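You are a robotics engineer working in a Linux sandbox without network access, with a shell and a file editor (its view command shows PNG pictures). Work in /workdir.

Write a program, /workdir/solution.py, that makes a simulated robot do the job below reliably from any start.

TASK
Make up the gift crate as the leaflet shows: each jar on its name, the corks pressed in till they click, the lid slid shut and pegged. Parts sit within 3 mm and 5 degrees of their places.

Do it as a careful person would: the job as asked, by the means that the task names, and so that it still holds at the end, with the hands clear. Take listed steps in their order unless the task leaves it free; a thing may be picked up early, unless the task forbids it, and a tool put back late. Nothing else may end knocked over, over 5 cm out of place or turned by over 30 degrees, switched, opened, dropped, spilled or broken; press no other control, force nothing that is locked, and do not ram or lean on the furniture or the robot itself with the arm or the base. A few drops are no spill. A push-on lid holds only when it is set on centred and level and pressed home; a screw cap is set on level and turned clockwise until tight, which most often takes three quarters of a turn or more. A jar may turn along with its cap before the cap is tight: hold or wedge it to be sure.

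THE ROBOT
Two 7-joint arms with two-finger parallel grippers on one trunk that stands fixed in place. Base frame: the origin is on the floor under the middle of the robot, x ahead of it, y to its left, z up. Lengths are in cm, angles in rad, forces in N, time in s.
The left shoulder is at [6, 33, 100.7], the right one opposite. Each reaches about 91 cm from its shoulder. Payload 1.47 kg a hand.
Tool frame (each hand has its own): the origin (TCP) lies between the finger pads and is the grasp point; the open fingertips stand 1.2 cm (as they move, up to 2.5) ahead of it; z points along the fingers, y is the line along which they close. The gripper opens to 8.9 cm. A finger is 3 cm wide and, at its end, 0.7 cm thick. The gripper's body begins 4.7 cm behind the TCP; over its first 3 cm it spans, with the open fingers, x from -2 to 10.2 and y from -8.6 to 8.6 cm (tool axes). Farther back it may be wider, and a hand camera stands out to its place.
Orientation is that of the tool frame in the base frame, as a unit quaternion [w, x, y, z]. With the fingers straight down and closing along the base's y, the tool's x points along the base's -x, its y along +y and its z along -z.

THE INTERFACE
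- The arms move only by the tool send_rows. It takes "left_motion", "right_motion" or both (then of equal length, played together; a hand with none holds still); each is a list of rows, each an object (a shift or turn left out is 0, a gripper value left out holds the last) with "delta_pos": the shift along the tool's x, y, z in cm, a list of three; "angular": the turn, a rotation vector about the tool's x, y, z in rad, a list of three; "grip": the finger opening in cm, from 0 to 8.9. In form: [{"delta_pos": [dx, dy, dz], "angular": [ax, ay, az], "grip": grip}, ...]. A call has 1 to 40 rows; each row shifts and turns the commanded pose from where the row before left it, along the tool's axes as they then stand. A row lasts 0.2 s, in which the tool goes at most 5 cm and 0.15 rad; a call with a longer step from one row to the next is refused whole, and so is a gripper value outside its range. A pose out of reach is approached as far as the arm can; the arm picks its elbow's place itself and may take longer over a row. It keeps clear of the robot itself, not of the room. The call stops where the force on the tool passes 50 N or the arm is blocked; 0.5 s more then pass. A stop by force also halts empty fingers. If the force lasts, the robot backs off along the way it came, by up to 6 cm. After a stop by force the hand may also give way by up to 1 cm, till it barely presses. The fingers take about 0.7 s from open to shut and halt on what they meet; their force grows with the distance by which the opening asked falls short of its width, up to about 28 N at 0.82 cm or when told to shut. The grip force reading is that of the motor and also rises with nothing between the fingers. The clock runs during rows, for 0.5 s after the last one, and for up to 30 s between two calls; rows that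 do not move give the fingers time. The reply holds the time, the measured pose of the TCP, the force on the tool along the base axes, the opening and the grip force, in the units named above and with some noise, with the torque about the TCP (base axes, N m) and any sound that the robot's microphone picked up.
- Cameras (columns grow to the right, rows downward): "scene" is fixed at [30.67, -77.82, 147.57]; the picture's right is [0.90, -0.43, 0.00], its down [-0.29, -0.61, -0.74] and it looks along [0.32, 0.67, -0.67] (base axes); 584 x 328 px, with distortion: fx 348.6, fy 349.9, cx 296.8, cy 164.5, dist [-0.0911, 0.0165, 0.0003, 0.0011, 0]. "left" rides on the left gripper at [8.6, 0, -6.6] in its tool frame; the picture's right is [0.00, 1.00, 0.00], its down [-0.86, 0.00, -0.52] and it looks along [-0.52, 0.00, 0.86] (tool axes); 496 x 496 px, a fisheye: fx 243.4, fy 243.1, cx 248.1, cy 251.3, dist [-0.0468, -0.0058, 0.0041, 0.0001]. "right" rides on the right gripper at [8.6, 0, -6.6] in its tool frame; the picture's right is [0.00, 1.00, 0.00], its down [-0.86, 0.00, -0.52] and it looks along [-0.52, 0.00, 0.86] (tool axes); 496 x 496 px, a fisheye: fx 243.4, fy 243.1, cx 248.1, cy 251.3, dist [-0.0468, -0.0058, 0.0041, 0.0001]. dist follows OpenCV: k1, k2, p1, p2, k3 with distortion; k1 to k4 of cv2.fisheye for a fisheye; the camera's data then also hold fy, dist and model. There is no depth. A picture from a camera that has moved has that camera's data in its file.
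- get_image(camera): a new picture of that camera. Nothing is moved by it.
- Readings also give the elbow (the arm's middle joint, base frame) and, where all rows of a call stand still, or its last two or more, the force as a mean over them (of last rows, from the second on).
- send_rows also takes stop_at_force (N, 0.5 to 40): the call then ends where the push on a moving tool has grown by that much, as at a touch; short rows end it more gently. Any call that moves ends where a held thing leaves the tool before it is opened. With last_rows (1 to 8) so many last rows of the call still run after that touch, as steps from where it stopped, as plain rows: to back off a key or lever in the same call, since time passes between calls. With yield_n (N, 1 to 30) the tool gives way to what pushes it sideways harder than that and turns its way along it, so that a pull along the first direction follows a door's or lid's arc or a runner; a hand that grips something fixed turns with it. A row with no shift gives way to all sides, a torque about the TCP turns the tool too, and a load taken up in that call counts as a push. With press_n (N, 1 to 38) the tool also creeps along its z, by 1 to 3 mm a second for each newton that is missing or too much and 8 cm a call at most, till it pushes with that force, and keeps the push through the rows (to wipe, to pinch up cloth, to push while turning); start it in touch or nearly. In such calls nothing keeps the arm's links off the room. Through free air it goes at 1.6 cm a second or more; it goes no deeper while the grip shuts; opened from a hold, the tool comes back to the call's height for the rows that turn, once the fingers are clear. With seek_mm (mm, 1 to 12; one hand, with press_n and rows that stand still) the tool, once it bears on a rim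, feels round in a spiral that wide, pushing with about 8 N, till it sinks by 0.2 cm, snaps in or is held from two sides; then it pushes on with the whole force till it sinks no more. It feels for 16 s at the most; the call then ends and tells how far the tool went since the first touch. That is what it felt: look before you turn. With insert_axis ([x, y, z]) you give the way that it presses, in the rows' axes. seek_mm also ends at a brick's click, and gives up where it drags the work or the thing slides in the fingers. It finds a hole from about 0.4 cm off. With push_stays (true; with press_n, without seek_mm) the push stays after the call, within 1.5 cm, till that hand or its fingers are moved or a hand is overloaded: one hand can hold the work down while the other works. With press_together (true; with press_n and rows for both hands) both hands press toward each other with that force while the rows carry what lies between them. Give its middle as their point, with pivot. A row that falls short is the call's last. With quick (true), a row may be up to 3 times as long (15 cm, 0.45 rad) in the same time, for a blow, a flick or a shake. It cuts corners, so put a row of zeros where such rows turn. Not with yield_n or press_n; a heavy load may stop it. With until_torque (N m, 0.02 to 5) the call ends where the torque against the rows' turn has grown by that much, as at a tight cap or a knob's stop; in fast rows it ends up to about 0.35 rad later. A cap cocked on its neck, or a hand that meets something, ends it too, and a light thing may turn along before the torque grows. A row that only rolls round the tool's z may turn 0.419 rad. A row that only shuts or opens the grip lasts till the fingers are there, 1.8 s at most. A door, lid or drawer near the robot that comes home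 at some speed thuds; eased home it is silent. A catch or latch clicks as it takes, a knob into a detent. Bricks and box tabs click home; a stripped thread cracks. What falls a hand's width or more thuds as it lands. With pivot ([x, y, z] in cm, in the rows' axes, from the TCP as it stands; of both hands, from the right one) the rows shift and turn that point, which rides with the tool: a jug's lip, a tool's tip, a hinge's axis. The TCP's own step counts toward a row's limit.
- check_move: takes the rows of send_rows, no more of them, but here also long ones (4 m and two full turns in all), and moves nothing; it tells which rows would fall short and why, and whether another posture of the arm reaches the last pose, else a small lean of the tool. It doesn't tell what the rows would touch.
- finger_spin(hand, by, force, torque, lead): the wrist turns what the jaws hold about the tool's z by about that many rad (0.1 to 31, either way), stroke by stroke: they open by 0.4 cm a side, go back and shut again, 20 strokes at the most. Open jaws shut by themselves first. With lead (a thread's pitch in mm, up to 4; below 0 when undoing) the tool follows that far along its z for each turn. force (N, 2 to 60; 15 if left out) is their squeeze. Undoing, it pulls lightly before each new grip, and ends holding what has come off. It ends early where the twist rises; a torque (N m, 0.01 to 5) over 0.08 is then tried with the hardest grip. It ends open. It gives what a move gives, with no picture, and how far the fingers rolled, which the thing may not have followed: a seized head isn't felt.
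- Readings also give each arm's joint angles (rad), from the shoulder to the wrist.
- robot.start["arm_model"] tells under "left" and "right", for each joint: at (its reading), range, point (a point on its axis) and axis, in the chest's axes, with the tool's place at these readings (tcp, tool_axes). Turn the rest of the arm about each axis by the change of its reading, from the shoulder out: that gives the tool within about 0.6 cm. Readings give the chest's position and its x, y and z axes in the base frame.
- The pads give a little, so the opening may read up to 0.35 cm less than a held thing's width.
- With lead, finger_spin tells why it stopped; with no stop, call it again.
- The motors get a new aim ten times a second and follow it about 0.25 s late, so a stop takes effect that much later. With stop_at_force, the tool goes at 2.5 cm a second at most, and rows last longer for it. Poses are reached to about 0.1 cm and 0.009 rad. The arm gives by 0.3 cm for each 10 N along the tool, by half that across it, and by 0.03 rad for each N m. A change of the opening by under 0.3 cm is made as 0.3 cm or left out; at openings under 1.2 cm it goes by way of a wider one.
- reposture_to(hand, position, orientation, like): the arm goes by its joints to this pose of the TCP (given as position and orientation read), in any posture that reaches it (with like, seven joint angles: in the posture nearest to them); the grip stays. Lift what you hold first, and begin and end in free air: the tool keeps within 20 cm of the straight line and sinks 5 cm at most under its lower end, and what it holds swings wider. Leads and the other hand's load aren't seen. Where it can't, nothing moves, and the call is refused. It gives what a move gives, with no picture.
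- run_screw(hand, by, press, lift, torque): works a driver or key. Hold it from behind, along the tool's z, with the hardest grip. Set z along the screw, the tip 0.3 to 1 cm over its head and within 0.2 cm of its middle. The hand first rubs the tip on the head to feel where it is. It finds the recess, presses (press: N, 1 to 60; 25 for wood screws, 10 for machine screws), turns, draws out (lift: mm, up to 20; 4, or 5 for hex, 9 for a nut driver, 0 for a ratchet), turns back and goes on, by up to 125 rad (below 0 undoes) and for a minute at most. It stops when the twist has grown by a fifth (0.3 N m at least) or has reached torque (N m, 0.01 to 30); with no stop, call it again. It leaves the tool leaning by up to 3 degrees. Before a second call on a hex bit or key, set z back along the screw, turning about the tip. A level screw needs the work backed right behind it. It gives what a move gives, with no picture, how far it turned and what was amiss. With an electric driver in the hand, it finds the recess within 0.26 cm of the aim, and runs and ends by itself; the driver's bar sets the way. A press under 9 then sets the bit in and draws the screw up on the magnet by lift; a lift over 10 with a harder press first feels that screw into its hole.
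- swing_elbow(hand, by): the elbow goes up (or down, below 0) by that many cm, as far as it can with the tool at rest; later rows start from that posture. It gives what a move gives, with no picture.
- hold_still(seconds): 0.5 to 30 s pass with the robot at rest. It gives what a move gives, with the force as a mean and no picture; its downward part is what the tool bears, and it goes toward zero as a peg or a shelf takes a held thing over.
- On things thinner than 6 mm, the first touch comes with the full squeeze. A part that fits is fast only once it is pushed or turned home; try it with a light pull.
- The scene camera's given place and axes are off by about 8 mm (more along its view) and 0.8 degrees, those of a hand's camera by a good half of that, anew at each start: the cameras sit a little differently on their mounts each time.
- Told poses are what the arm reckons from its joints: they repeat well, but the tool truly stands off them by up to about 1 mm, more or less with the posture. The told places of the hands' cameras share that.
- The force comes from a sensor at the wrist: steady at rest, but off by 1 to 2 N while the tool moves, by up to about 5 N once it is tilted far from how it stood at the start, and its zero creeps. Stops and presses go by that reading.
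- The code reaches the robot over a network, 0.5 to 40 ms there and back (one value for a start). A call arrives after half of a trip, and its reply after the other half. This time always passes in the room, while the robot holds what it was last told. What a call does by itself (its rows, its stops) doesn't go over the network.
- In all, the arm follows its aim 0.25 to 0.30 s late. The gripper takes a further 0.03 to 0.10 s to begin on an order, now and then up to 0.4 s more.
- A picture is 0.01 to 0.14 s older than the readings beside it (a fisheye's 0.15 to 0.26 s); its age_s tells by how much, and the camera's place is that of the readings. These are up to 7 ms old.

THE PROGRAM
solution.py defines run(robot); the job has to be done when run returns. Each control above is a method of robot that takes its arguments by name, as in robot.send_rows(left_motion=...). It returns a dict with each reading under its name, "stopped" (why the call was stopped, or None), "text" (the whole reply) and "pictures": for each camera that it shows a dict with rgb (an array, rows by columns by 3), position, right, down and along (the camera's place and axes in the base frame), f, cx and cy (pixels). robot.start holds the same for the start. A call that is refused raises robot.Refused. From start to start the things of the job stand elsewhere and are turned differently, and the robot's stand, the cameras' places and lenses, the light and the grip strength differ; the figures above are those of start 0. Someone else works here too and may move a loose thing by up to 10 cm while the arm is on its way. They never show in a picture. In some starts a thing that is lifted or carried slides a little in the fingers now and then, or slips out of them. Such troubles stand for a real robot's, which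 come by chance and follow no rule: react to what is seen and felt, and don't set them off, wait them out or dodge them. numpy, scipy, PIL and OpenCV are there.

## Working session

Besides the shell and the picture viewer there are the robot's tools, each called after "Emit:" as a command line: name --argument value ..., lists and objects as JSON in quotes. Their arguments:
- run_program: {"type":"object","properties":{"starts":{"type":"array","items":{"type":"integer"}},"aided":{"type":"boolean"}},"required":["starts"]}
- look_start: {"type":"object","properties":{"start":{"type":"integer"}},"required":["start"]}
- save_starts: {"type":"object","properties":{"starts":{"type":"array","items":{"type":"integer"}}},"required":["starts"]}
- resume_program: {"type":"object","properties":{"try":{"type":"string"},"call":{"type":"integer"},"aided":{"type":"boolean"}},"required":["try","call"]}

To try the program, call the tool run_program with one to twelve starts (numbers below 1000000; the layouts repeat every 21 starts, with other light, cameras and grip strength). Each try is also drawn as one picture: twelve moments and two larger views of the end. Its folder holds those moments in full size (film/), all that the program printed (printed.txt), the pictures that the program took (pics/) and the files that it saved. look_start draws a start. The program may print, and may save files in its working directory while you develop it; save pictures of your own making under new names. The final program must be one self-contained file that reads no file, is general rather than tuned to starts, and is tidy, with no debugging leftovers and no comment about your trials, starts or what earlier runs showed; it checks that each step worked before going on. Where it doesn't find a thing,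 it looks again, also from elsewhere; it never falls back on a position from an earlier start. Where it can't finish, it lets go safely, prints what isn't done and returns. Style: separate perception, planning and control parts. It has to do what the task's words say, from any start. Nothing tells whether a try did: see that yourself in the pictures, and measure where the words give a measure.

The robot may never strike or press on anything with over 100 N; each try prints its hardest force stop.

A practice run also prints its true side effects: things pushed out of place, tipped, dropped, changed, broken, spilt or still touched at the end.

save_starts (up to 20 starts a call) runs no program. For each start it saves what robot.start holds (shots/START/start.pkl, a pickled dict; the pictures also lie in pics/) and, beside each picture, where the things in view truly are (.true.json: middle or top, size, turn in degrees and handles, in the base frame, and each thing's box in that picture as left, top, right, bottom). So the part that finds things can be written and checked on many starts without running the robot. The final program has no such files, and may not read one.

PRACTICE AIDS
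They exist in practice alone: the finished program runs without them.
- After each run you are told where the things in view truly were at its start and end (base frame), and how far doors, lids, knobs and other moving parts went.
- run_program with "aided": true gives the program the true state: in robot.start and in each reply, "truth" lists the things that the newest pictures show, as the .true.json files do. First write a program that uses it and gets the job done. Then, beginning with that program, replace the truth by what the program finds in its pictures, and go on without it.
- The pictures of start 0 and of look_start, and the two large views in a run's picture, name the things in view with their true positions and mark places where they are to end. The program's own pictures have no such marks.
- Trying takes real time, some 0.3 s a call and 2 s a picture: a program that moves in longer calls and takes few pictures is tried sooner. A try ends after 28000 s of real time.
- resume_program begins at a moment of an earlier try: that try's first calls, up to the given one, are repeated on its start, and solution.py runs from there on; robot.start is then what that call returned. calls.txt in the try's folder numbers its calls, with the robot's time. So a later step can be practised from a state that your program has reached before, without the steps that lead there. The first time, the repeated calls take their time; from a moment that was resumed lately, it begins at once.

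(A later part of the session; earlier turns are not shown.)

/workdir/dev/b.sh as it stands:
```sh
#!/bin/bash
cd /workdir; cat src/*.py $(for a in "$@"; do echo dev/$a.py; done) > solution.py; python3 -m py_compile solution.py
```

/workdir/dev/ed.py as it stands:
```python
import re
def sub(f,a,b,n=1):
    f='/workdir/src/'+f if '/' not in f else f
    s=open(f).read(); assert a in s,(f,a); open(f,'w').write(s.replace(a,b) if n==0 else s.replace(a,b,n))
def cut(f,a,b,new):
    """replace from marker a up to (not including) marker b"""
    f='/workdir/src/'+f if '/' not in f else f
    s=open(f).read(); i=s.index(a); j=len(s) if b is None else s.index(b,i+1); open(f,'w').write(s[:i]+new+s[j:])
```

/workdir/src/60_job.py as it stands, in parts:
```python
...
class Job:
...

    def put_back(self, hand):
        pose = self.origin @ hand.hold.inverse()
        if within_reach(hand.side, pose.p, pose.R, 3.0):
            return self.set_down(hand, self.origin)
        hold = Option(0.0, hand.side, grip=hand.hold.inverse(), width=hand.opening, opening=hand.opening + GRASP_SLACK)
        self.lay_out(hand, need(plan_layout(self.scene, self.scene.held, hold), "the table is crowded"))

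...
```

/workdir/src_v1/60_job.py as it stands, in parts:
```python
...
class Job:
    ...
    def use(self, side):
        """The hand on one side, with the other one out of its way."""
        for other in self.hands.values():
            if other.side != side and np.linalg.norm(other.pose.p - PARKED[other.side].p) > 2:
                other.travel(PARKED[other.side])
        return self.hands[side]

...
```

```bash
cd /workdir; cat dev/drags.py; python3 dev/drags.py 026 2>&1 | tail -14; python3 dev/drags.py 031 2>&1 | tail -14; grep -n "right arm was stopped" -B14 runs/031_start86/log.txt | cut -c1-230
```

```text
import re,glob,sys,numpy as np
np.set_printoptions(precision=2,suppress=True)
R=[]
for f in sorted(sum([glob.glob(f'/workdir/runs/{a}*/log.txt') for a in sys.argv[1:]],[])):
    L=open(f).read().split('\n'); step=''
    for i,l in enumerate(L):
        if l.startswith('STEP'): step=l
        m=re.match(r'   plan_press (\w+) c\S+ ln(\d+) y(\S+) \(array\(\[(.*?)\]',l)
        if m and 'centre_jar' in ''.join(L[i+1:i+4]):
            way=np.array([float(x) for x in m[4].split(',')])[:2]
            b=[x for x in L[i-4:i] if re.match(r'   fit (?!wood)',x)]; a=[x for x in L[i:i+22] if re.match(r'   fit (?!wood)',x)]; p=[x for x in L[i:i+12] if '>press' in x]
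            if not a or not p or not b: continue
            P=lambda s:np.array([float(x) for x in re.search(r'\[(.*?)\]',s)[1].split()])[:2]; mv=P(a[0])-P(b[-1]); F=np.array([float(x) for x in re.search(r'F\[(.*?)\]',p[-1])[1].split()])
            n=np.linalg.norm(way); R.append((a[0].split()[1],m[1][0],int(m[2]),n,mv@way/n,abs(np.cross([*mv,0],[*way,0])[2])/n,np.hypot(*F[:2]),F[2],f[14:25]))
import collections
G=collections.defaultdict(list)
for r in R: G[r[0],r[1]].append(r)
for k,v in sorted(G.items()):
    A=np.array([r[2:8] for r in v]); lag=A[:,1]-A[:,2]
    print(k,len(v),'lean',A[:,0].mean().round(),'way %.2f lag %.2f+-%.2f max %.2f side %.2f Fl %.1f Fz %.1f'%(A[:,1].mean(),lag.mean(),lag.std(),lag.max(),A[:,3].mean(),A[:,4].mean(),A[:,5].mean()))
for r in R:
    if r[3]-r[4]>0.5: print(*[round(x,2) if isinstance(x,float) else x for x in r])
('cork2', 'l') 7 lean 0.0 way 0.29 lag 0.18+-0.04 max 0.23 side 0.04 Fl 1.8 Fz 3.6
('cork2', 'r') 16 lean 0.0 way 0.36 lag 0.28+-0.12 max 0.54 side 0.02 Fl 1.4 Fz 4.0
('honey2', 'r') 7 lean 9.0 way 0.31 lag 0.21+-0.06 max 0.29 side 0.05 Fl 2.1 Fz 4.3
('juniper2', 'r') 3 lean 0.0 way 0.25 lag 0.10+-0.09 max 0.22 side 0.07 Fl 2.0 Fz 3.9
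('olive2', 'l') 3 lean 20.0 way 0.32 lag 0.26+-0.08 max 0.34 side 0.02 Fl 2.2 Fz 3.8
('pesto2', 'l') 15 lean 13.0 way 0.71 lag 0.29+-0.08 max 0.43 side 0.04 Fl 2.0 Fz 3.9
('saffron2', 'r') 3 lean 0.0 way 0.52 lag 0.22+-0.07 max 0.27 side 0.08 Fl 1.7 Fz 3.7
('salt2', 'l') 5 lean 0.0 way 0.46 lag 0.13+-0.09 max 0.25 side 0.04 Fl 1.6 Fz 4.3
cork2 r 0 0.53 -0.01 0.01 1.21 4.6 026_start64
('cork2', 'l') 5 lean 0.0 way 0.38 lag 0.27+-0.08 max 0.40 side 0.02 Fl 1.3 Fz 4.0
('cork2', 'r') 11 lean 0.0 way 0.40 lag 0.29+-0.12 max 0.48 side 0.05 Fl 1.7 Fz 3.7
('honey2', 'r') 6 lean 7.0 way 0.39 lag 0.30+-0.09 max 0.43 side 0.05 Fl 2.2 Fz 4.0
('juniper2', 'r') 6 lean 0.0 way 0.40 lag 0.15+-0.08 max 0.25 side 0.03 Fl 1.5 Fz 3.9
('olive2', 'l') 4 lean 16.0 way 0.25 lag 0.18+-0.02 max 0.22 side 0.02 Fl 1.9 Fz 4.0
('olive2', 'r') 5 lean 14.0 way 0.31 lag 0.23+-0.05 max 0.29 side 0.03 Fl 2.0 Fz 4.1
('pepper2', 'r') 2 lean 15.0 way 0.36 lag 0.31+-0.01 max 0.31 side 0.07 Fl 2.5 Fz 3.9
('pesto2', 'l') 20 lean 12.0 way 0.67 lag 0.29+-0.07 max 0.51 side 0.03 Fl 2.1 Fz 4.0
('saffron2', 'r') 10 lean 0.0 way 0.34 lag 0.18+-0.07 max 0.30 side 0.03 Fl 1.8 Fz 3.8
('salt2', 'l') 4 lean 0.0 way 0.63 lag 0.25+-0.02 max 0.26 side 0.07 Fl 2.5 Fz 3.8
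pesto2 l 15 0.84 0.33 0.02 1.4 4.0 031_start85
871-#604 1247s r set_cork:2330>creep:1853 p[ 69.74 -11.46  82.93] a[45.  5.  0.] F[-1.1  0.5 -0.7] w3.56 g27.8 J[ 0.1  0.8  0.3  1.3 -0.2  1.  -0.4]  
872-#605 1248s r set_cork:2331>lower:2196>creep:1853 p[ 69.74 -11.41  82.27] a[45.  5.  0.] F[-1.   0.5 -0.3] w3.56 g28.3 J[ 0.1  0.8  0.3  1.3 -0.2  1.  -0.4]  
873-#606 1250s r set_cork:2331>lower:2197>creep:1853 p[ 69.81 -11.35  82.25] a[45.  5. -0.] F[-1.1  0.5  0.3] w3.56 g27.6 J[ 0.1  0.8  0.3  1.3 -0.2  1.  -0.4] stopped in row 8 (right hand): the force on the tool changed by as muc
874-#607 1252s r set_cork:2329>hover:2185>travel:1846>head_for:1841>move:1807 p[ 69.77 -11.46  85.97] a[45.  5.  0.] F[-1.   0.3 -0.6] w3.56 g28.2 J[ 0.1  0.8  0.3  1.3 -0.2  1.  -0.4]  
875-#608 PIC 127 r set_cork:2329>hover:2186>look:1889 
876-   fit wood16 [72.55 -2.1  74.  ] y-89.4 t0.0 moved [0. 0. 0.] n186 sh0.98 dbt0.02 gift crate err [ 0.06 -0.1 ]
877-#609 1254s l hover:2188>check_hold:2002>look:1888>head_for:1841>move:1807 p[56.45  1.04 85.58] a[-45.  51.   0.] F[ 0.7  0.2 -0.5] w8.89 g0.0 J[ 0.8  0.4 -0.2  2.1  2.3  0.3 -2.4]  
878-#610 PIC 128 l set_cork:2329>hover:2188>check_hold:2002>look:1889 
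879-   fit cork2 [ 69.65 -11.56  83.2 ] y0.5 t0.4 moved [ 0. -0.  0.] n0 sh0.00 dbt0.50 
880-#611 1255s r set_cork:2329>hover:2189>move:1807 p[ 69.77 -11.45  85.94] a[45.  5.  0.] F[-1.1  0.3 -0.6] w3.56 g27.7 J[ 0.1  0.8  0.3  1.3 -0.2  1.  -0.4]  
881-#612 1257s r set_cork:2330>creep:1853 p[ 69.81 -11.43  82.92] a[45.  5. -0.] F[-1.1  0.5 -0.4] w3.56 g28.3 J[ 0.1  0.8  0.3  1.3 -0.2  1.  -0.4]  
882-#613 1259s r set_cork:2331>lower:2196>creep:1853 p[ 69.79 -11.4   82.25] a[45.  5. -0.] F[-0.9  0.4  0. ] w3.56 g28.0 J[ 0.1  0.8  0.3  1.3 -0.2  1.  -0.4]  
883-#614 1261s r set_cork:2331>lower:2197>creep:1853 p[ 69.88 -11.36  82.25] a[46.  5. -0.] F[-0.8  0.1  0.1] w3.56 g28.1 J[ 0.1  0.8  0.3  1.3 -0.2  1.  -0.4] stopped in row 8 (right hand): the force on the tool changed by as muc
884-#615 1266s r put_back:2130>set_down:2111>travel:1846>head_for:1841>move:1807 p[60.33  3.57 83.91] a[44.  4.  6.] F[-1.4 -0.2 -0.8] w3.56 g28.1 J[ 0.3  0.8  0.4  1.4 -0.1  1.  -0.1] stopped in row 20 (right hand): the force on 
885:PRINT Trouble with the saffron jar's cork: the right arm was stopped.
```

```bash
cd /workdir; python3 - <<'E'
exec(open('dev/ed.py').read())
sub('60_job.py','''    def put_back(self, hand):
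''','''    def put_back(self, hand):
        self.arms.use(hand.side)
''')
E
dev/b.sh log; grep -n '.\{121,\}' src/*.py | cut -c1-175
```

```text
src/20_kit.py:118:        dabs += [(spin @ p, spin @ n, length * p[0], colour) for p, n, length, colour in zip(middles, normals, lengths, colours)
src/20_kit.py:120:        strokes += [(spin @ p, spin[:, 1], 0.7 * p[0], spin @ a, spin @ b) for p, a, b in zip(corners[1:], normals, normals[1:])
src/20_kit.py:134:    strokes += [((x + dx, 0, z), UP, 0.7, *faces) for x, dx in product(slots, (-0.2, 0.2)) for z in np.linspace(*slot_zs, 4)[1:3]]
src/20_kit.py:223:    profile = [(0, 0), (2.05, 0), (2.1, 0.5), (2.1, 1.9), (radius, top)] + [(1.46, top)] * (name in FRONT_ROW) + [(0, top)]
src/20_kit.py:237:    profile = [(0, 0), (1.35, 0), (1.42, CORK_PLUG), (CORK_RADIUS, CORK_PLUG), (CORK_RADIUS, CORK_HEIGHT), (0, CORK_HEIGHT)]
src/30_perception.py:75:                if np.arccos(np.clip(unit(solid.frame.p - self.eye.p) @ ahead, -1, 1)) < width + solid.size_from(self.eye.p)]
src/30_perception.py:297:    fits = [Fit([view], CRATE, frame.raised(dz), sliding(CRATE) + [(2, 1.5), (3, 0.03), (4, 0.03)], (), (20, 12, 6, 3, 2))
src/33_fallen.py:58:        tint = (tints[:, np.arange(seen.shape[1]), sketch.colours] * weights * seen).sum(1) / (weights.sum(1) + 0.05 * sketch.areas.sum())
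src/33_fallen.py:63:        agree = edges[..., 0] * (ways[..., 1] ** 2 - ways[..., 0] ** 2) - 2 * edges[..., 1] * ways[..., 0] * ways[..., 1]
src/33_fallen.py:113:    middles, axes = map(np.vstack, zip(*(scatter(random, hull, shape.round, relief, centre, reach) for relief in (hard, soft))))
src/33_fallen.py:174:            total += np.sum(seen * np.minimum(sides / (before + after + 20).mean(-1), 0.25)) * abs(unit(frame.local(view.eye.p))[1])
src/40_planning.py:242:                options.append(Option(a + b + 2.0 * blocked, side, grip=grip, width=width, opening=opening, journey=journey))
src/45_rescue.py:30:    solids = [solid.placed(Frame(-0.18 * UP)) for solid in scene.solids(without=thing)]    # the tips may just bear on them
src/45_rescue.py:87:        able = (stretch(hold.side, p, tool) < MAX_STRETCH - 3) & (tool[:, 2, 2] < 0.1) & (twist < 2.3) & (forearm[:, 2] < 0.85)
src/45_rescue.py:98:    for spot, yaw in product(free_spots(scene, thing, near, 3.2), np.radians((0, 25, -25, 50, -50, 75, -75, 100, -100))):
src/50_control.py:90:            if not 0.3 < np.linalg.norm(self.pose.p - poses[-1].p) < 3.5 or np.linalg.norm(self.reading("wrist_force")) > 8:
src/55_survey.py:42:        places = sorted((np.array([x, y, 0.0]) for _, x, y in LOOKOUTS), key=lambda place: np.hypot(*(place - last)[:2]))
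src/55_survey.py:100:            view = hand.look(calibration_poses(side, crate.frame.p + UP)[k - 1]) if k else hand.look_at(crate.frame.p, 28.0)
src/60_job.py:305:            return need(plan_touch(hand.side, tips, self.crate.frame.yaw + np.pi / 2), "the crate's end is out of reach")
src/60_job.py:327:                if hand.creep(along(LID_TRAVEL - 4.0, -sink), 4.0, 0.15) and hand.creep(along(LID_TRAVEL - 9.0, 0.0), 5.0):
src/60_job.py:392:        steps += [(f"short divider {k + 2}", self.fit_divider, SHORT_DIVIDER, Frame.upright(k * PITCH, 0, FLOOR, np.pi / 2))
```

Emit:
run_program --starts '[85,86,87,88,89,90,91,92,93,94,95,96]' --aided true

```text
start 85: the program ran to its end; ended at 1487 s after 670 calls; force stops 0; side effects: none; picture: runs/032_start85/film.png
truly, at the start (base frame, cm): gift crate middle [71.7, -4.4, 77.7], turned -91.0 degrees; long divider middle [54.5, -3.1, 76.2], turned -84.0 degrees; short divider middle [56.9, -29.2, 76.2], turned 2.0 degrees; short divider middle [57.0, -33.6, 76.2], turned 2.0 degrees; short divider middle [57.2, -38.0, 76.2], turned 2.0 degrees; pesto jar middle [82.6, 34.7, 76.6], turned -65.0 degrees; olive jar middle [85.7, 21.8, 76.6], turned -64.0 degrees; pepper jar middle [78.4, 24.1, 76.6], turned -97.0 degrees; honey jar middle [74.9, 15.7, 76.6], turned -105.0 degrees; salt jar middle [73.9, 33.4, 76.1], turned -101.0 degrees; chilli jar middle [66.7, 28.6, 76.1], turned -97.0 degrees; juniper jar middle [65.9, 21.0, 76.1], turned -94.0 degrees; saffron jar middle [67.3, 14.6, 76.1], turned -106.0 degrees; sliding lid middle [72.8, -37.4, 75.0], turned -92.0 degrees; lid peg middle [55.6, -49.2, 76.6], turned -89.0 degrees; lid peg middle [59.6, -49.1, 76.6], turned -89.0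 degrees
truly, at the end (base frame, cm): gift crate middle [71.6, -4.2, 77.7], turned -91.0 degrees; sliding lid middle [71.5, -4.6, 81.4], turned -91.0 degrees; lid peg middle [75.3, -17.4, 81.5], turned -75.0 degrees; lid peg middle [67.4, -17.3, 81.5], turned -75.0 degrees; peg block middle [57.6, -49.2, 75.3], turned 1.0 degrees; divider rack middle [57.0, -33.5, 74.8], turned 2.0 degrees; divider rest middle [54.5, -3.1, 74.8], turned -85.0 degrees
Trouble with the saffron jar: the fingers did not close on the saffron jar.
The crate is made up.
VERDICT jars 8 max 0.15 lid,pegs [ 0.8 -0.1  7.4] [13.5  3.9  7.5] [13.6 -4.   7.5]
cpu 171 pics 144 calls 669

start 86: the program ran to its end; ended at 1193 s after 571 calls; force stops 0; side effects: none; picture: runs/032_start86/film.png
truly, at the start (base frame, cm): gift crate middle [72.5, -3.6, 77.7], turned -93.0 degrees; long divider middle [58.7, -8.4, 76.2], turned -97.0 degrees; short divider middle [56.8, -27.2, 76.2], turned -1.0 degrees; short divider middle [56.8, -31.6, 76.2], turned -1.0 degrees; short divider middle [56.7, -36.0, 76.2], turned -1.0 degrees; pesto jar middle [75.0, 36.5, 76.6], turned -95.0 degrees; olive jar middle [76.2, 29.1, 76.6], turned -81.0 degrees; pepper jar middle [82.5, 23.6, 76.6], turned -93.0 degrees; honey jar middle [74.3, 20.1, 76.6], turned -79.0 degrees; salt jar middle [67.6, 38.8, 76.1], turned -78.0 degrees; chilli jar middle [67.4, 29.4, 76.1], turned -78.0 degrees; juniper jar middle [66.8, 22.9, 76.1], turned -86.0 degrees; saffron jar middle [65.8, 15.5, 76.1], turned -106.0 degrees; sliding lid middle [75.1, -39.4, 75.0], turned -87.0 degrees; lid peg middle [55.5, -47.3, 76.6], turned -106.0 degrees; lid peg middle [59.3, -48.4, 76.6], turned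 -106.0 degrees
truly, at the end (base frame, cm): gift crate middle [72.4, -2.3, 77.7], turned -88.0 degrees; sliding lid middle [72.4, -2.7, 81.4], turned -88.0 degrees; lid peg middle [76.8, -15.4, 81.5], turned -89.0 degrees; lid peg middle [68.8, -15.6, 81.5], turned -90.0 degrees; peg block middle [57.4, -47.8, 75.3], turned -16.0 degrees; divider rack middle [56.8, -31.7, 74.8], turned -1.0 degrees; divider rest middle [58.8, -8.4, 74.8], turned -97.0 degrees
The crate is made up.
VERDICT jars 8 max 0.24 lid,pegs [ 0.8 -0.   7.4] [13.6  3.9  7.5] [13.6 -4.1  7.5]
cpu 98 pics 123 calls 570

start 87: the program ran to its end; ended at 1340 s after 633 calls; force stops 0; side effects: none; picture: runs/032_start87/film.png
truly, at the start (base frame, cm): gift crate middle [71.7, -4.9, 77.7], turned -105.0 degrees; long divider middle [54.2, -2.1, 76.2], turned -82.0 degrees; short divider middle [57.6, -27.5, 76.2], turned 3.0 degrees; short divider middle [57.8, -31.9, 76.2], turned 3.0 degrees; short divider middle [58.1, -36.3, 76.2], turned 3.0 degrees; pesto jar middle [83.9, 26.5, 76.6], turned -113.0 degrees; olive jar middle [83.4, 19.2, 76.6], turned -78.0 degrees; pepper jar middle [76.6, 23.5, 76.6], turned -87.0 degrees; honey jar middle [76.5, 16.3, 76.6], turned -83.0 degrees; salt jar middle [76.3, 38.5, 76.1], turned -74.0 degrees; chilli jar middle [67.0, 29.0, 76.1], turned -117.0 degrees; juniper jar middle [69.4, 21.2, 76.1], turned -99.0 degrees; saffron jar middle [66.1, 14.7, 76.1], turned -90.0 degrees; sliding lid middle [77.0, -39.4, 75.0], turned -89.0 degrees; lid peg middle [54.1, -47.3, 76.6], turned -120.0 degrees; lid peg middle [57.6, -49.3, 76.6], turned -120.0 degrees
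truly, at the end (base frame, cm): gift crate middle [70.1, -4.8, 77.7], turned -97.0 degrees; sliding lid middle [70.0, -5.2, 81.4], turned -97.0 degrees; lid peg middle [72.5, -18.4, 81.4], turned -105.0 degrees; lid peg middle [64.6, -17.4, 81.5], turned -105.0 degrees; peg block middle [55.9, -48.3, 75.3], turned -30.0 degrees; divider rack middle [57.8, -31.9, 74.8], turned 3.0 degrees
The crate is made up.
VERDICT jars 8 max 0.12 lid,pegs [ 0.8 -0.1  7.4] [13.6  4.   7.4] [13.6 -3.9  7.5]
cpu 94 pics 131 calls 632

start 88: the program ran to its end; ended at 822 s after 386 calls; force stops 0; side effects: none; picture: runs/032_start88/film.png
truly, at the start (base frame, cm): gift crate middle [72.3, -4.8, 77.7], turned -91.0 degrees; long divider middle [60.5, -5.9, 76.2], turned -91.0 degrees; short divider middle [58.0, -24.3, 76.2], turned -2.0 degrees; short divider middle [57.9, -28.7, 76.2], turned -2.0 degrees; short divider middle [57.7, -33.1, 76.2], turned -2.0 degrees; pesto jar middle [77.4, 36.2, 76.6], turned -70.0 degrees; olive jar middle [77.7, 28.9, 76.6], turned -84.0 degrees; pepper jar middle [74.8, 22.3, 76.6], turned -76.0 degrees; honey jar middle [80.4, 14.8, 76.6], turned -84.0 degrees; salt jar middle [66.3, 37.9, 76.1], turned -86.0 degrees; chilli jar middle [66.2, 29.1, 76.1], turned -86.0 degrees; juniper jar middle [66.6, 21.4, 76.1], turned -93.0 degrees; saffron jar middle [73.3, 13.6, 76.1], turned -87.0 degrees; sliding lid middle [81.3, -39.0, 75.0], turned -95.0 degrees; lid peg middle [57.5, -48.9, 76.6], turned -80.0 degrees; lid peg middle [61.4, -48.2, 76.6], turned -80.0 degrees
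truly, at the end (base frame, cm): gift crate middle [73.5, -4.9, 77.7], turned -120.0 degrees; long divider middle [73.4, -4.3, 76.4], turned -121.0 degrees; short divider middle [58.0, -24.4, 76.2], turned -2.0 degrees; short divider middle [57.8, -28.8, 76.2], turned -2.0 degrees; short divider middle [54.9, -8.9, 75.8], turned 98.0 degrees; pesto jar middle [77.4, 36.2, 76.6], turned -70.0 degrees; olive jar middle [77.7, 28.9, 76.6], turned -84.0 degrees; pepper jar middle [74.8, 22.3, 76.6], turned -76.0 degrees; honey jar middle [80.4, 14.8, 76.6], turned -84.0 degrees; salt jar middle [66.3, 37.9, 76.1], turned -86.0 degrees; chilli jar middle [66.2, 29.1, 76.1], turned -86.0 degrees; juniper jar middle [66.6, 21.4, 76.1], turned -93.0 degrees; saffron jar middle [73.3, 13.6, 76.1], turned -87.0 degrees; sliding lid middle [81.3, -39.0, 75.0], turned -95.0 degrees; lid peg middle [57.5, -48.9, 76.6], turned -80.0 degrees; lid peg middle [61.4, -48.2, 76.6], turned -80.0 degrees
Trouble with short divider 1: the short divider did not go down its guides.
Trouble with short divider 1: the short divider did not go down its guides.
Trouble with short divider 1: the short divider did not go down its guides.
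Trouble with short divider 1: the short divider had to be got into the open.
Trouble with short divider 1: the short divider did not go down its guides.
Trouble with short divider 1: the short divider did not go down its guides.
Not done: short divider 1, short divider 2, short divider 3, bringing the crate within reach, the pesto jar, the olive jar, the pepper jar, the honey jar, the salt jar, the chilli jar, the juniper jar, the saffron jar, the salt jar's cork, the chilli jar's cork, the juniper jar's cork, the saffron jar's cork, the last check of the jars, the lid, peg 1, peg 2.
VERDICT jars 8 max 34.26 lid,pegs [26.  23.8  1. ] [46.5  8.1  2.6] [43.9 11.2  2.6]
cpu 54 pics 98 calls 385

start 89: the program ran to its end; ended at 1284 s after 609 calls; force stops 0; side effects: none; picture: runs/032_start89/film.png
truly, at the start (base frame, cm): gift crate middle [75.6, -3.9, 77.7], turned -97.0 degrees; long divider middle [60.1, -8.1, 76.2], turned -87.0 degrees; short divider middle [56.9, -25.4, 76.2], turned 4.0 degrees; short divider middle [57.2, -29.8, 76.2], turned 4.0 degrees; short divider middle [57.6, -34.2, 76.2], turned 4.0 degrees; pesto jar middle [86.4, 38.4, 76.6], turned -77.0 degrees; olive jar middle [77.4, 33.0, 76.6], turned -88.0 degrees; pepper jar middle [83.4, 20.0, 76.6], turned -81.0 degrees; honey jar middle [74.2, 19.2, 76.6], turned -101.0 degrees; salt jar middle [76.8, 39.5, 76.1], turned -106.0 degrees; chilli jar middle [66.5, 33.7, 76.1], turned -95.0 degrees; juniper jar middle [67.4, 21.7, 76.1], turned -66.0 degrees; saffron jar middle [66.1, 15.2, 76.1], turned -93.0 degrees; sliding lid middle [72.9, -39.4, 75.0], turned -90.0 degrees; lid peg middle [58.3, -50.4, 76.6], turned -81.0 degrees; lid peg middle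 [62.2, -49.8, 76.6], turned -81.0 degrees
truly, at the end (base frame, cm): gift crate middle [71.1, -3.7, 77.7], turned -88.0 degrees; sliding lid middle [71.2, -4.2, 81.4], turned -88.0 degrees; lid peg middle [67.7, -17.1, 81.5], turned -64.0 degrees; lid peg middle [75.7, -16.8, 81.4], turned -64.0 degrees; peg block middle [60.2, -50.1, 75.3], turned 9.0 degrees; divider rack middle [57.2, -29.8, 74.8], turned 4.0 degrees; divider rest middle [60.1, -8.1, 74.8], turned -87.0 degrees
The crate is made up.
VERDICT jars 8 max 0.21 lid,pegs [0.9 0.1 7.4] [13.7 -3.9  7.5] [13.7  4.1  7.4]
cpu 102 pics 128 calls 608

start 90: the program ran to its end; ended at 1201 s after 578 calls; force stops 0; side effects: none; picture: runs/032_start90/film.png
truly, at the start (base frame, cm): gift crate middle [70.8, -3.1, 77.7], turned -90.0 degrees; long divider middle [55.8, -3.3, 76.2], turned -101.0 degrees; short divider middle [58.5, -28.4, 76.2], turned 0.0 degrees; short divider middle [58.5, -32.8, 76.2], turned 0.0 degrees; short divider middle [58.4, -37.2, 76.2], turned 0.0 degrees; pesto jar middle [86.0, 28.1, 76.6], turned -114.0 degrees; olive jar middle [78.7, 32.9, 76.6], turned -116.0 degrees; pepper jar middle [85.7, 18.1, 76.6], turned -81.0 degrees; honey jar middle [74.7, 19.3, 76.6], turned -69.0 degrees; salt jar middle [67.9, 38.2, 76.1], turned -110.0 degrees; chilli jar middle [67.1, 29.2, 76.1], turned -63.0 degrees; juniper jar middle [74.5, 26.1, 76.1], turned -83.0 degrees; saffron jar middle [67.2, 19.8, 76.1], turned -85.0 degrees; sliding lid middle [73.6, -37.1, 75.0], turned -91.0 degrees; lid peg middle [56.1, -49.4, 76.6], turned -80.0 degrees; lid peg middle [60.0, -48.7, 76.6], turned -80.0 degrees
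truly, at the end (base frame, cm): gift crate middle [70.8, -2.9, 77.7], turned -89.0 degrees; sliding lid middle [70.8, -3.3, 81.4], turned -90.0 degrees; lid peg middle [74.9, -16.1, 81.5], turned -64.0 degrees; lid peg middle [66.9, -16.1, 81.5], turned -65.0 degrees; peg block middle [58.1, -49.0, 75.3], turned 10.0 degrees; divider rack middle [58.5, -32.9, 74.8], turned -1.0 degrees; divider rest middle [55.9, -3.4, 74.8], turned -102.0 degrees; leaflet middle [94.0, -17.5, 87.3], turned -96.0 degrees
The crate is made up.
VERDICT jars 8 max 0.18 lid,pegs [ 0.8 -0.   7.4] [13.7  3.9  7.5] [13.5 -4.1  7.5]
cpu 89 pics 123 calls 577

start 91: the program ran to its end; ended at 1248 s after 591 calls; force stops 0; side effects: none; picture: runs/032_start91/film.png
truly, at the start (base frame, cm): gift crate middle [71.5, -3.6, 77.7], turned -85.0 degrees; long divider middle [55.9, -1.8, 76.2], turned -91.0 degrees; short divider middle [58.0, -28.8, 76.2], turned 1.0 degrees; short divider middle [58.1, -33.2, 76.2], turned 1.0 degrees; short divider middle [58.2, -37.6, 76.2], turned 1.0 degrees; pesto jar middle [75.4, 39.2, 76.6], turned -124.0 degrees; olive jar middle [78.6, 29.4, 76.6], turned -56.0 degrees; pepper jar middle [79.3, 21.2, 76.6], turned -88.0 degrees; honey jar middle [78.5, 15.2, 76.6], turned -98.0 degrees; salt jar middle [66.9, 37.6, 76.1], turned -96.0 degrees; chilli jar middle [71.0, 30.8, 76.1], turned -103.0 degrees; juniper jar middle [70.7, 21.7, 76.1], turned -77.0 degrees; saffron jar middle [70.1, 15.5, 76.1], turned -88.0 degrees; sliding lid middle [75.2, -40.4, 75.0], turned -94.0 degrees; lid peg middle [55.6, -47.0, 76.6], turned -59.0 degrees; lid peg middle [59.0, -45.0, 76.6], turned -59.0 degrees
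truly, at the end (base frame, cm): gift crate middle [71.4, -3.3, 77.7], turned -85.0 degrees; sliding lid middle [71.5, -3.7, 81.4], turned -85.0 degrees; lid peg middle [76.5, -16.1, 81.4], turned -47.0 degrees; lid peg middle [68.6, -16.8, 81.5], turned -47.0 degrees; peg block middle [57.3, -46.0, 75.3], turned 31.0 degrees; divider rack middle [58.1, -33.2, 74.8], turned 1.0 degrees
The crate is made up.
VERDICT jars 8 max 0.16 lid,pegs [0.8 0.1 7.4] [13.6  4.   7.4] [13.6 -4.   7.5]
cpu 100 pics 128 calls 590

start 92: the program ran to its end; ended at 1342 s after 634 calls; force stops 0; side effects: none; picture: runs/032_start92/film.png
truly, at the start (base frame, cm): gift crate middle [72.2, -4.2, 77.7], turned -88.0 degrees; long divider middle [57.1, -9.1, 76.2], turned -67.0 degrees; short divider middle [58.1, -27.1, 76.2], turned -2.0 degrees; short divider middle [57.9, -31.5, 76.2], turned -2.0 degrees; short divider middle [57.7, -35.9, 76.2], turned -2.0 degrees; pesto jar middle [83.6, 35.3, 76.6], turned -98.0 degrees; olive jar middle [74.6, 33.8, 76.6], turned -97.0 degrees; pepper jar middle [77.9, 26.2, 76.6], turned -77.0 degrees; honey jar middle [74.6, 17.8, 76.6], turned -63.0 degrees; salt jar middle [67.2, 40.8, 76.1], turned -112.0 degrees; chilli jar middle [67.0, 30.6, 76.1], turned -108.0 degrees; juniper jar middle [67.4, 22.0, 76.1], turned -91.0 degrees; saffron jar middle [66.3, 14.7, 76.1], turned -109.0 degrees; sliding lid middle [74.1, -38.1, 75.0], turned -90.0 degrees; lid peg middle [57.2, -48.8, 76.6], turned -68.0 degrees; lid peg middle [60.9, -47.3, 76.6], turned -68.0 degrees
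truly, at the end (base frame, cm): gift crate middle [72.4, -4.0, 77.7], turned -84.0 degrees; sliding lid middle [72.5, -4.4, 81.4], turned -84.0 degrees; lid peg middle [69.8, -17.6, 81.4], turned -55.0 degrees; lid peg middle [77.8, -16.7, 81.5], turned -54.0 degrees; peg block middle [59.1, -48.1, 75.3], turned 22.0 degrees; divider rack middle [57.9, -31.5, 74.8], turned -3.0 degrees; divider rest middle [57.1, -9.1, 74.8], turned -67.0 degrees
The crate is made up.
VERDICT jars 8 max 0.19 lid,pegs [0.8 0.1 7.4] [13.7 -4.   7.4] [13.6  4.   7.5]
cpu 95 pics 131 calls 633

start 93: the program ran to its end; ended at 1295 s after 607 calls; force stops 0; side effects: none; picture: runs/032_start93/film.png
truly, at the start (base frame, cm): gift crate middle [70.4, -4.8, 77.7], turned -87.0 degrees; long divider middle [57.7, -2.9, 76.2], turned -88.0 degrees; short divider middle [57.7, -28.3, 76.2], turned 3.0 degrees; short divider middle [57.9, -32.7, 76.2], turned 3.0 degrees; short divider middle [58.1, -37.1, 76.2], turned 3.0 degrees; pesto jar middle [76.9, 40.9, 76.6], turned -105.0 degrees; olive jar middle [82.0, 28.9, 76.6], turned -123.0 degrees; pepper jar middle [75.1, 23.7, 76.6], turned -99.0 degrees; honey jar middle [77.8, 16.4, 76.6], turned -63.0 degrees; salt jar middle [69.6, 37.1, 76.1], turned -99.0 degrees; chilli jar middle [70.2, 30.1, 76.1], turned -88.0 degrees; juniper jar middle [65.9, 22.9, 76.1], turned -74.0 degrees; saffron jar middle [70.5, 14.3, 76.1], turned -97.0 degrees; sliding lid middle [77.0, -38.3, 75.0], turned -90.0 degrees; lid peg middle [53.4, -43.8, 76.6], turned -92.0 degrees; lid peg middle [57.4, -43.9, 76.6], turned -92.0 degrees
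truly, at the end (base frame, cm): gift crate middle [70.5, -4.4, 77.7], turned -87.0 degrees; sliding lid middle [70.5, -4.8, 81.4], turned -87.0 degrees; lid peg middle [67.1, -17.8, 81.5], turned -74.0 degrees; lid peg middle [75.1, -17.4, 81.5], turned -81.0 degrees; peg block middle [55.3, -43.9, 75.3], turned -2.0 degrees; divider rack middle [57.9, -32.8, 74.8], turned 3.0 degrees; divider rest middle [57.7, -2.9, 74.8], turned -88.0 degrees
Trouble with the olive jar: the olive jar slipped out of the fingers.
The crate is made up.
VERDICT jars 8 max 0.22 lid,pegs [ 0.8 -0.   7.4] [13.6 -4.1  7.5] [13.6  3.9  7.5]
cpu 108 pics 132 calls 606

start 94: the program ran to its end; ended at 1239 s after 586 calls; force stops 0; side effects: none; picture: runs/032_start94/film.png
truly, at the start (base frame, cm): gift crate middle [72.0, -4.6, 77.7], turned -93.0 degrees; long divider middle [54.4, -8.2, 76.2], turned -98.0 degrees; short divider middle [57.0, -27.6, 76.2], turned 4.0 degrees; short divider middle [57.3, -32.0, 76.2], turned 4.0 degrees; short divider middle [57.6, -36.4, 76.2], turned 4.0 degrees; pesto jar middle [83.4, 34.5, 76.6], turned -68.0 degrees; olive jar middle [82.5, 20.8, 76.6], turned -70.0 degrees; pepper jar middle [75.4, 26.7, 76.6], turned -86.0 degrees; honey jar middle [88.0, 12.6, 76.6], turned -124.0 degrees; salt jar middle [70.3, 38.3, 76.1], turned -119.0 degrees; chilli jar middle [68.7, 28.8, 76.1], turned -74.0 degrees; juniper jar middle [65.9, 21.8, 76.1], turned -70.0 degrees; saffron jar middle [72.7, 19.4, 76.1], turned -107.0 degrees; sliding lid middle [77.1, -37.0, 75.0], turned -89.0 degrees; lid peg middle [57.6, -43.9, 76.6], turned -79.0 degrees; lid peg middle [61.5, -43.1, 76.6], turned -79.0 degrees
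truly, at the end (base frame, cm): gift crate middle [71.3, -1.5, 77.7], turned -92.0 degrees; sliding lid middle [71.2, -1.9, 81.4], turned -92.0 degrees; lid peg middle [66.7, -14.5, 81.5], turned -67.0 degrees; lid peg middle [74.7, -14.9, 81.5], turned -67.0 degrees; peg block middle [59.6, -43.5, 75.3], turned 11.0 degrees; divider rack middle [57.3, -32.0, 74.8], turned 4.0 degrees; divider rest middle [54.4, -8.2, 74.8], turned -98.0 degrees
Trouble with calibrating the left camera: the crate moved between the views.
The crate is made up.
VERDICT jars 8 max 0.18 lid,pegs [ 0.8 -0.1  7.4] [13.6 -4.1  7.5] [13.7  3.9  7.5]
cpu 94 pics 131 calls 585

start 95: the program ran to its end; ended at 1319 s after 624 calls; force stops 0; side effects: none; picture: runs/032_start95/film.png
truly, at the start (base frame, cm): gift crate middle [69.1, -4.4, 77.7], turned -87.0 degrees; long divider middle [56.1, -1.2, 76.2], turned -86.0 degrees; short divider middle [58.3, -26.7, 76.2], turned -6.0 degrees; short divider middle [57.8, -31.0, 76.2], turned -6.0 degrees; short divider middle [57.3, -35.4, 76.2], turned -6.0 degrees; pesto jar middle [88.0, 38.1, 76.6], turned -77.0 degrees; olive jar middle [81.8, 31.0, 76.6], turned -72.0 degrees; pepper jar middle [84.7, 23.6, 76.6], turned -118.0 degrees; honey jar middle [76.4, 15.6, 76.6], turned -73.0 degrees; salt jar middle [74.7, 40.9, 76.1], turned -104.0 degrees; chilli jar middle [68.2, 32.8, 76.1], turned -91.0 degrees; juniper jar middle [72.1, 24.5, 76.1], turned -91.0 degrees; saffron jar middle [68.2, 16.2, 76.1], turned -114.0 degrees; sliding lid middle [75.8, -37.0, 75.0], turned -96.0 degrees; lid peg middle [57.7, -43.0, 76.6], turned -109.0 degrees; lid peg middle [61.5, -44.3, 76.6], turned -109.0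 degrees
truly, at the end (base frame, cm): gift crate middle [69.3, -4.2, 77.7], turned -87.0 degrees; sliding lid middle [69.3, -4.6, 81.4], turned -87.0 degrees; lid peg middle [66.0, -17.6, 81.5], turned -91.0 degrees; lid peg middle [74.0, -17.2, 81.4], turned -98.0 degrees; peg block middle [59.6, -43.7, 75.3], turned -19.0 degrees; divider rack middle [57.8, -31.1, 74.8], turned -6.0 degrees
The crate is made up.
VERDICT jars 8 max 0.13 lid,pegs [ 0.8 -0.   7.4] [13.6 -4.   7.5] [13.6  4.   7.4]
cpu 93 pics 129 calls 623

start 96: the program ran to its end; ended at 1286 s after 614 calls; force stops 0; side effects: none; picture: runs/032_start96/film.png
truly, at the start (base frame, cm): gift crate middle [72.1, -6.6, 77.7], turned -85.0 degrees; long divider middle [55.9, -10.0, 76.2], turned -101.0 degrees; short divider middle [57.8, -27.1, 76.2], turned 0.0 degrees; short divider middle [57.8, -31.5, 76.2], turned 0.0 degrees; short divider middle [57.9, -35.9, 76.2], turned 0.0 degrees; pesto jar middle [82.5, 32.0, 76.6], turned -79.0 degrees; olive jar middle [85.3, 23.6, 76.6], turned -69.0 degrees; pepper jar middle [74.8, 23.5, 76.6], turned -103.0 degrees; honey jar middle [85.4, 6.0, 76.6], turned -105.0 degrees; salt jar middle [71.8, 41.4, 76.1], turned -69.0 degrees; chilli jar middle [75.3, 30.4, 76.1], turned -116.0 degrees; juniper jar middle [67.9, 23.2, 76.1], turned -72.0 degrees; saffron jar middle [71.7, 14.0, 76.1], turned -111.0 degrees; sliding lid middle [75.7, -37.1, 75.0], turned -95.0 degrees; lid peg middle [55.1, -44.6, 76.6], turned -120.0 degrees; lid peg middle [58.6, -46.5, 76.6], turned -120.0 degrees
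truly, at the end (base frame, cm): gift crate middle [71.1, -4.7, 77.7], turned -86.0 degrees; sliding lid middle [71.1, -5.1, 81.4], turned -86.0 degrees; lid peg middle [68.0, -18.1, 81.4], turned -109.0 degrees; lid peg middle [75.9, -17.6, 81.4], turned -109.0 degrees; peg block middle [56.8, -45.6, 75.3], turned -30.0 degrees; divider rack middle [57.8, -31.6, 74.8], turned 0.0 degrees; divider rest middle [55.9, -10.0, 74.8], turned -101.0 degrees
The crate is made up.
VERDICT jars 8 max 0.12 lid,pegs [ 0.8 -0.   7.4] [13.6 -4.   7.4] [13.6  3.9  7.4]
cpu 94 pics 131 calls 613
```

```bash
cd /workdir; grep -n "STEP" runs/032_start88/log.txt | head -12; awk '/STEP 5 /,/Trouble/' runs/032_start88/log.txt | cut -c1-215 | sed 's/J\[[^]]*\]//' | head -70
```

```text
1:STEP 0 getting ready after call 0
4:STEP 1 calibrating the right camera after call 2
42:STEP 2 calibrating the left camera after call 19
80:STEP 3 finding the parts after call 36
118:STEP 4 bringing the crate within reach after call 53
122:STEP 5 the long divider after call 55
172:STEP 6 short divider 1 after call 91
231:STEP 6 short divider 1 after call 135
298:STEP 6 short divider 1 after call 187
369:STEP 6 short divider 1 after call 240
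407:STEP 6 short divider 1 after call 267
478:STEP 6 short divider 1 after call 320
STEP 5 the long divider after call 55
#56 111s r glance:1975>look_at:1895>look:1889>head_for:1842>move:1808 p[53.42 -7.58 88.51] a[13. 10.  0.] F[ 0.4 -0.3 -0.6] w8.88 g0.1   
#57 PIC 21 r fit_divider:2280>locate:1981>glance:1975>look_at:1895>look:1890 
   fit wood13 [60.53 -5.92 74.4 ] y-90.6 t0.0 moved [0.   0.01 0.  ] n115 sh1.00 dbt0.12 long divider err [ 0.03 -0.02]
   plan_taking right c0.3 w0.3/2.0 [ 0.43 -0.    4.47] z[-0.17  0.   -0.98] y[0. 1. 0.] of 84 0.0s
#58 114s r retrieve:2159>take:2085>travel:1847>head_for:1842>move:1808 p[60.51 -6.3  82.98] a[89. 10. -0.] F[ 0.5 -0.2 -0.6] w1.96 g0.1   
#59 PIC 22 r fit_divider:2281>retrieve:2159>take:2087>look:1890 
   fit wood13 [60.56 -5.93 74.4 ] y-90.7 t0.0 moved [ 0.03 -0.02  0.  ] n120 sh1.00 dbt0.07 long divider err [ 0.06 -0.03]
#60 116s r fit_divider:2281>retrieve:2159>take:2088>move:1808 p[60.63 -6.39 81.57] a[89. 10. -0.] F[ 0.2 -0.3 -0.6] w1.96 g0.0   
#61 119s r fit_divider:2281>retrieve:2159>take:2090>creep:1854 p[60.58 -6.34 78.96] a[90. 10. -0.] F[ 0.3 -0.1 -0.5] w1.96 g0.0   
#62 120s r fit_divider:2281>retrieve:2159>take:2092>close_on:1817>grip:1864 p[60.58 -6.34 78.96] a[90. 10. -0.] F[ 0.1 -0.4 -0.4] w0.33 g23.6   
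#63 122s r fit_divider:2281>retrieve:2159>take:2100>rise:1826>move:1808 p[60.58 -6.36 80.97] a[90. 10. -0.] F[ 0.2 -0.5 -0.3] w0.33 g22.7   
#64 126s r fit_divider:2285>hover:2187>travel:1847>head_for:1842>move:1808 p[72.18 -4.86 87.44] a[72. 10. -0.] F[ 0.4 -0.5 -0.8] w0.33 g22.6   
#65 PIC 23 r fit_divider:2285>hover:2188>look:1890 held long divider off [ 0.03  0.12 -1.38] tilt 5
   fit wood16 [72.26 -4.48 74.  ] y-89.6 t0.0 moved [ 0.02 -0.2   0.  ] n41 sh0.12 dbt0.05 gift crate err [-3.43  0.52]
#66 129s r glance:1975>look_at:1895>look:1889>head_for:1842>move:1808 p[65.08 -5.93 88.13] a[12. 10.  0.] F[ 0.7 -0.6 -0.7] w0.33 g22.7   
#67 PIC 24 r fit_divider:2285>hover:2192>locate:1981>glance:1975>look_at:1895>look:1890 held long divider off [ 0.04  0.13 -1.37] tilt 5
   fit wood16 [72.27 -4.59 74.  ] y-90.0 t0.0 moved [ 0.03 -0.31  0.  ] n61 sh0.12 dbt0.05 gift crate err [-3.43  0.41]
#68 132s r find:1937>look_at:1895>look:1889>head_for:1842>move:1808 p[62.8  -6.53 93.11] a[12. 10.  0.] F[ 0.2 -0.2 -0.8] w0.33 g22.6   
#69 PIC 25 r fit_divider:2285>hover:2192>locate:1987>find:1937>look_at:1895>look:1890 held long divider off [ 0.04  0.13 -1.35] tilt 5
   fit wood16 [75.82 -5.06 74.  ] y-102.2 t0.0 moved [ 0.12 -0.36  0.  ] n445 sh0.95 dbt0.01 gift crate err [ 0.03 -0.05]
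   fit wood16 [75.82 -5.06 74.  ] y-102.2 t0.0 moved [ 0.17 -0.08  0.  ] n445 sh0.95 dbt0.01 gift crate err [ 0.03 -0.05]
#70 136s r fit_divider:2285>hover:2187>travel:1847>head_for:1842>move:1808 p[75.64 -5.48 87.47] a[60. 10.  0.] F[ 0.6  0.1 -0.9] w0.33 g23.1   
#71 PIC 26 r fit_divider:2285>hover:2188>look:1890 held long divider off [ 0.09  0.1  -1.31] tilt 5
   fit wood16 [75.88 -5.02 74.  ] y-102.3 t0.0 moved [ 0.05 -0.03  0.  ] n325 sh0.94 dbt0.01 gift crate err [ 0.09 -0.01]
#72 140s l hover:2190>check_hold:2003>look:1889>head_for:1842>move:1808 p[61.01  5.31 86.19] a[-35.  51.  -0.] F[-0.4 -0.9  0.4] w8.88 g0.0   
#73 PIC 27 l fit_divider:2285>hover:2190>check_hold:2003>look:1890 held long divider off [ 0.09  0.1  -1.41] tilt 4
   fit wood13 [75.46 -5.8  81.25] y-119.5 t3.3 moved [ 0.1   0.17 -0.18] n85 sh0.70 dbt0.18 
#74 142s r fit_divider:2285>hover:2191>move:1808 p[75.84 -5.   89.09] a[61. 13.  0.] F[ 0.5  0.  -0.9] w0.33 g23.1   
#75 145s r fit_divider:2286>creep:1854 p[75.86 -5.06 86.15] a[61. 13.  0.] F[ 0.6 -0.2 -0.9] w0.33 g22.9  stopped in row 11 (right hand): the force on the tool changed by as much
#76 147s r fit_divider:2293>rise:1826>move:1808 p[75.87 -5.05 89.12] a[61. 13.  0.] F[ 0.6 -0.1 -0.5] w0.33 g22.9   
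#77 149s r fit_divider:2285>hover:2187>travel:1847>head_for:1842>move:1808 p[75.91 -5.04 89.2 ] a[61. 13. -0.] F[ 0.6 -0.3 -0.9] w0.33 g23.3   
#78 PIC 28 r fit_divider:2285>hover:2188>look:1890 held long divider off [0.82 0.11 0.43] tilt 6
   fit wood16 [75.96 -4.8  74.  ] y-102.3 t0.0 moved [0.09 0.23 0.  ] n336 sh0.97 dbt0.01 gift crate err [-0.02  0.01]
   fit wood16 [75.96 -4.8  74.  ] y-102.3 t0.0 moved [0.04 0.02 0.  ] n336 sh0.97 dbt0.01 gift crate err [-0.02  0.01]
#79 150s l hover:2190>check_hold:2003>look:1889>head_for:1842>move:1808 p[61.    5.32 86.29] a[-35.  51.  -0.] F[-0.4 -0.9  0.4] w8.88 g0.0   
#80 PIC 29 l fit_divider:2285>hover:2190>check_hold:2003>look:1890 held long divider off [0.82 0.11 0.43] tilt 6
   fit wood13 [76.41 -4.15 83.2 ] y-119.4 t5.6 moved [0.08 0.14 0.01] n85 sh0.71 dbt0.05 
#81 152s r fit_divider:2285>hover:2191>move:1808 p[75.83 -5.04 89.09] a[61. 12.  0.] F[ 0.1 -0.3 -0.8] w0.33 g23.6   
#82 155s r fit_divider:2286>creep:1854 p[75.93 -4.93 85.45] a[61. 11. -0.] F[ 0.8 -0.2 -0.7] w0.33 g23.2   
#83 158s r fit_divider:2286>creep:1854 p[75.21 -5.36 85.29] a[72.  9. -1.] F[ 0.6  0.4 -0.7] w0.33 g23.3   
#84 PIC 30 r fit_divider:2287>look:1890 held long divider off [0.04 0.04 0.27] tilt 2
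   fit wood16 [75.97 -4.82 74.  ] y-101.9 t0.0 moved [0.02 0.04 0.  ] n313 sh0.96 dbt0.01 gift crate err [-0.01 -0.01]
#85 159s r fit_divider:2288>move:1808 p[75.22 -5.36 85.28] a[72.  9. -1.] F[ 0.4  0.1 -0.9] w0.33 g22.8   
#86 160s r fit_divider:2288>move:1808 p[75.22 -5.36 85.28] a[72.  9. -1.] F[ 0.7  0.1 -0.8] w0.33 g22.7   
#87 161s r fit_divider:2289>lower:2198>creep:1854 p[75.15 -5.42 84.14] a[74.  9. -1.] F[ 0.1 -0.5 -0.7] w0.33 g22.9   
#88 170s r fit_divider:2289>lower:2199>creep:1854 p[75.08 -5.66 80.57] a[78.  7. -1.] F[ 1.3 -0.3 -0.8] w0.33 g22.5   
#89 171s r fit_divider:2289>lower:2199>creep:1854 p[75.07 -5.66 80.54] a[78.  7. -1.] F[ 1.2 -0.2 -0.6] w0.33 g22.9   
#90 172s r fit_divider:2290>leave:2106>grip:1864 p[75.07 -5.66 80.54] a[78.  7. -1.] F[ 0.4 -0.2 -0.3] w1.6 g0.1   
#91 176s r fit_divider:2290>leave:2107>rise:1826>move:1808 p[74.89 -5.7  83.48] a[78.  8. -1.] F[ 0.6 -0.4 -0.6] w1.6 g0.0   
STEP 6 short divider 1 after call 91
#92 179s l nearer:1916>use:1910>park:1882>head_for:1842>move:1808 p[58.   42.01 96.21] a[ 0.  6. -0.] F[ 0.  -0.2  0.1] w8.88 g0.1   
#93 180s r glance:1975>look_at:1895>look:1889>head_for:1841>move:1808 p[74.88 -5.71 83.47] a[78.  8. -1.] F[ 0.6 -0.3 -0.8] w1.6 g0.0   
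#94 181s r glance:1975>look_at:1895>look:1889>head_for:1841>move:1808 p[74.68 -5.81 85.4 ] a[78.  8. -1.] F[ 0.4 -0.6 -0.7] w1.6 g0.0   
#95 185s r glance:1975>look_at:1895>look:1889>head_for:1842>move:1808 p[ 50.45 -33.15  88.43] a[ 0. 10.  0.] F[ 0.5 -0.6 -0.9] w8.88 g0.0   
#96 PIC 31 r fit_divider:2280>locate:1981>glance:1975>look_at:1895>look:1890 
   fit wood6 [ 57.73 -33.11  74.4 ] y-2.0 t0.0 moved [0.05 0.01 0.  ] n66 sh1.00 dbt0.13 short divider err [ 0.03 -0.01]
   plan_taking right c2.9 w0.3/2.0 [1.6  0.   4.67] z[ 0.57  0.   -0.82] y[ 0. -1.  0.] of 14 0.0s
#97 187s r retrieve:2159>take:2085>travel:1847>head_for:1842>move:1808 p[ 59.41 -33.17  82.89] a[-2. 35.  0.] F[ 0.4 -0.1 -0.8] w2.04 g0.0   
#98 PIC 32 r fit_divider:2281>retrieve:2159>take:2087>look:1890 
   fit wood6 [ 57.66 -33.1   74.4 ] y-1.9 t0.0 moved [-0.07  0.01  0.  ] n52 sh1.00 dbt0.06 short divider err [-0.04 -0.  ]
#99 189s r fit_divider:2281>retrieve:2159>take:2088>move:1808 p[ 59.39 -33.16  81.36] a[-2. 35.  0.] F[ 0.5 -0.5 -0.6] w2.04 g0.0   
#100 192s r fit_divider:2281>retrieve:2159>take:2090>creep:1854 p[ 59.3  -33.15  79.21] a[-2. 35.  0.] F[ 0.3 -0.6 -0.7] w2.04 g0.0   
#101 193s r fit_divider:2281>retrieve:2159>take:2092>close_on:1817>grip:1864 p[ 59.3  -33.16  79.21] a[-2. 35.  0.] F[ 0.5 -0.7 -0.9] w0.29 g22.5   
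#102 195s r fit_divider:2281>retrieve:2159>take:2100>rise:1826>move:1808 p[ 59.31 -33.15  81.17] a[-2. 35.  0.] F[ 0.2 -0.4 -1.1] w0.29 g22.7   
#103 201s r fit_divider:2285>hover:2187>travel:1847>head_for:1842>move:1808 p[78.88  1.86 87.77] a[16. 35.  0.] F[ 0.5 -0.1 -0.5] w0.29 g22.8   
#104 PIC 33 r fit_divider:2285>hover:2188>look:1890 held short divider off [ 0.08 -0.05 -0.05] tilt 0
   fit wood16 [75.56 -5.23 74.  ] y-101.2 t0.0 moved [-0.41 -0.41  0.  ] n199 sh0.90 dbt0.01 gift crate err [-0.02 -0.03]
   fit wood16 [75.56 -5.23 74.  ] y-101.2 t0.0 moved [-0.31  0.07  0.  ] n199 sh0.90 dbt0.01 gift crate err [-0.02 -0.03]
#105 205s l hover:2190>check_hold:2003>look:1889>head_for:1842>move:1808 p[72.6  19.01 86.22] a[-75.  52.  -0.] F[-0.7 -0.8  0.6] w8.88 g0.1   
```

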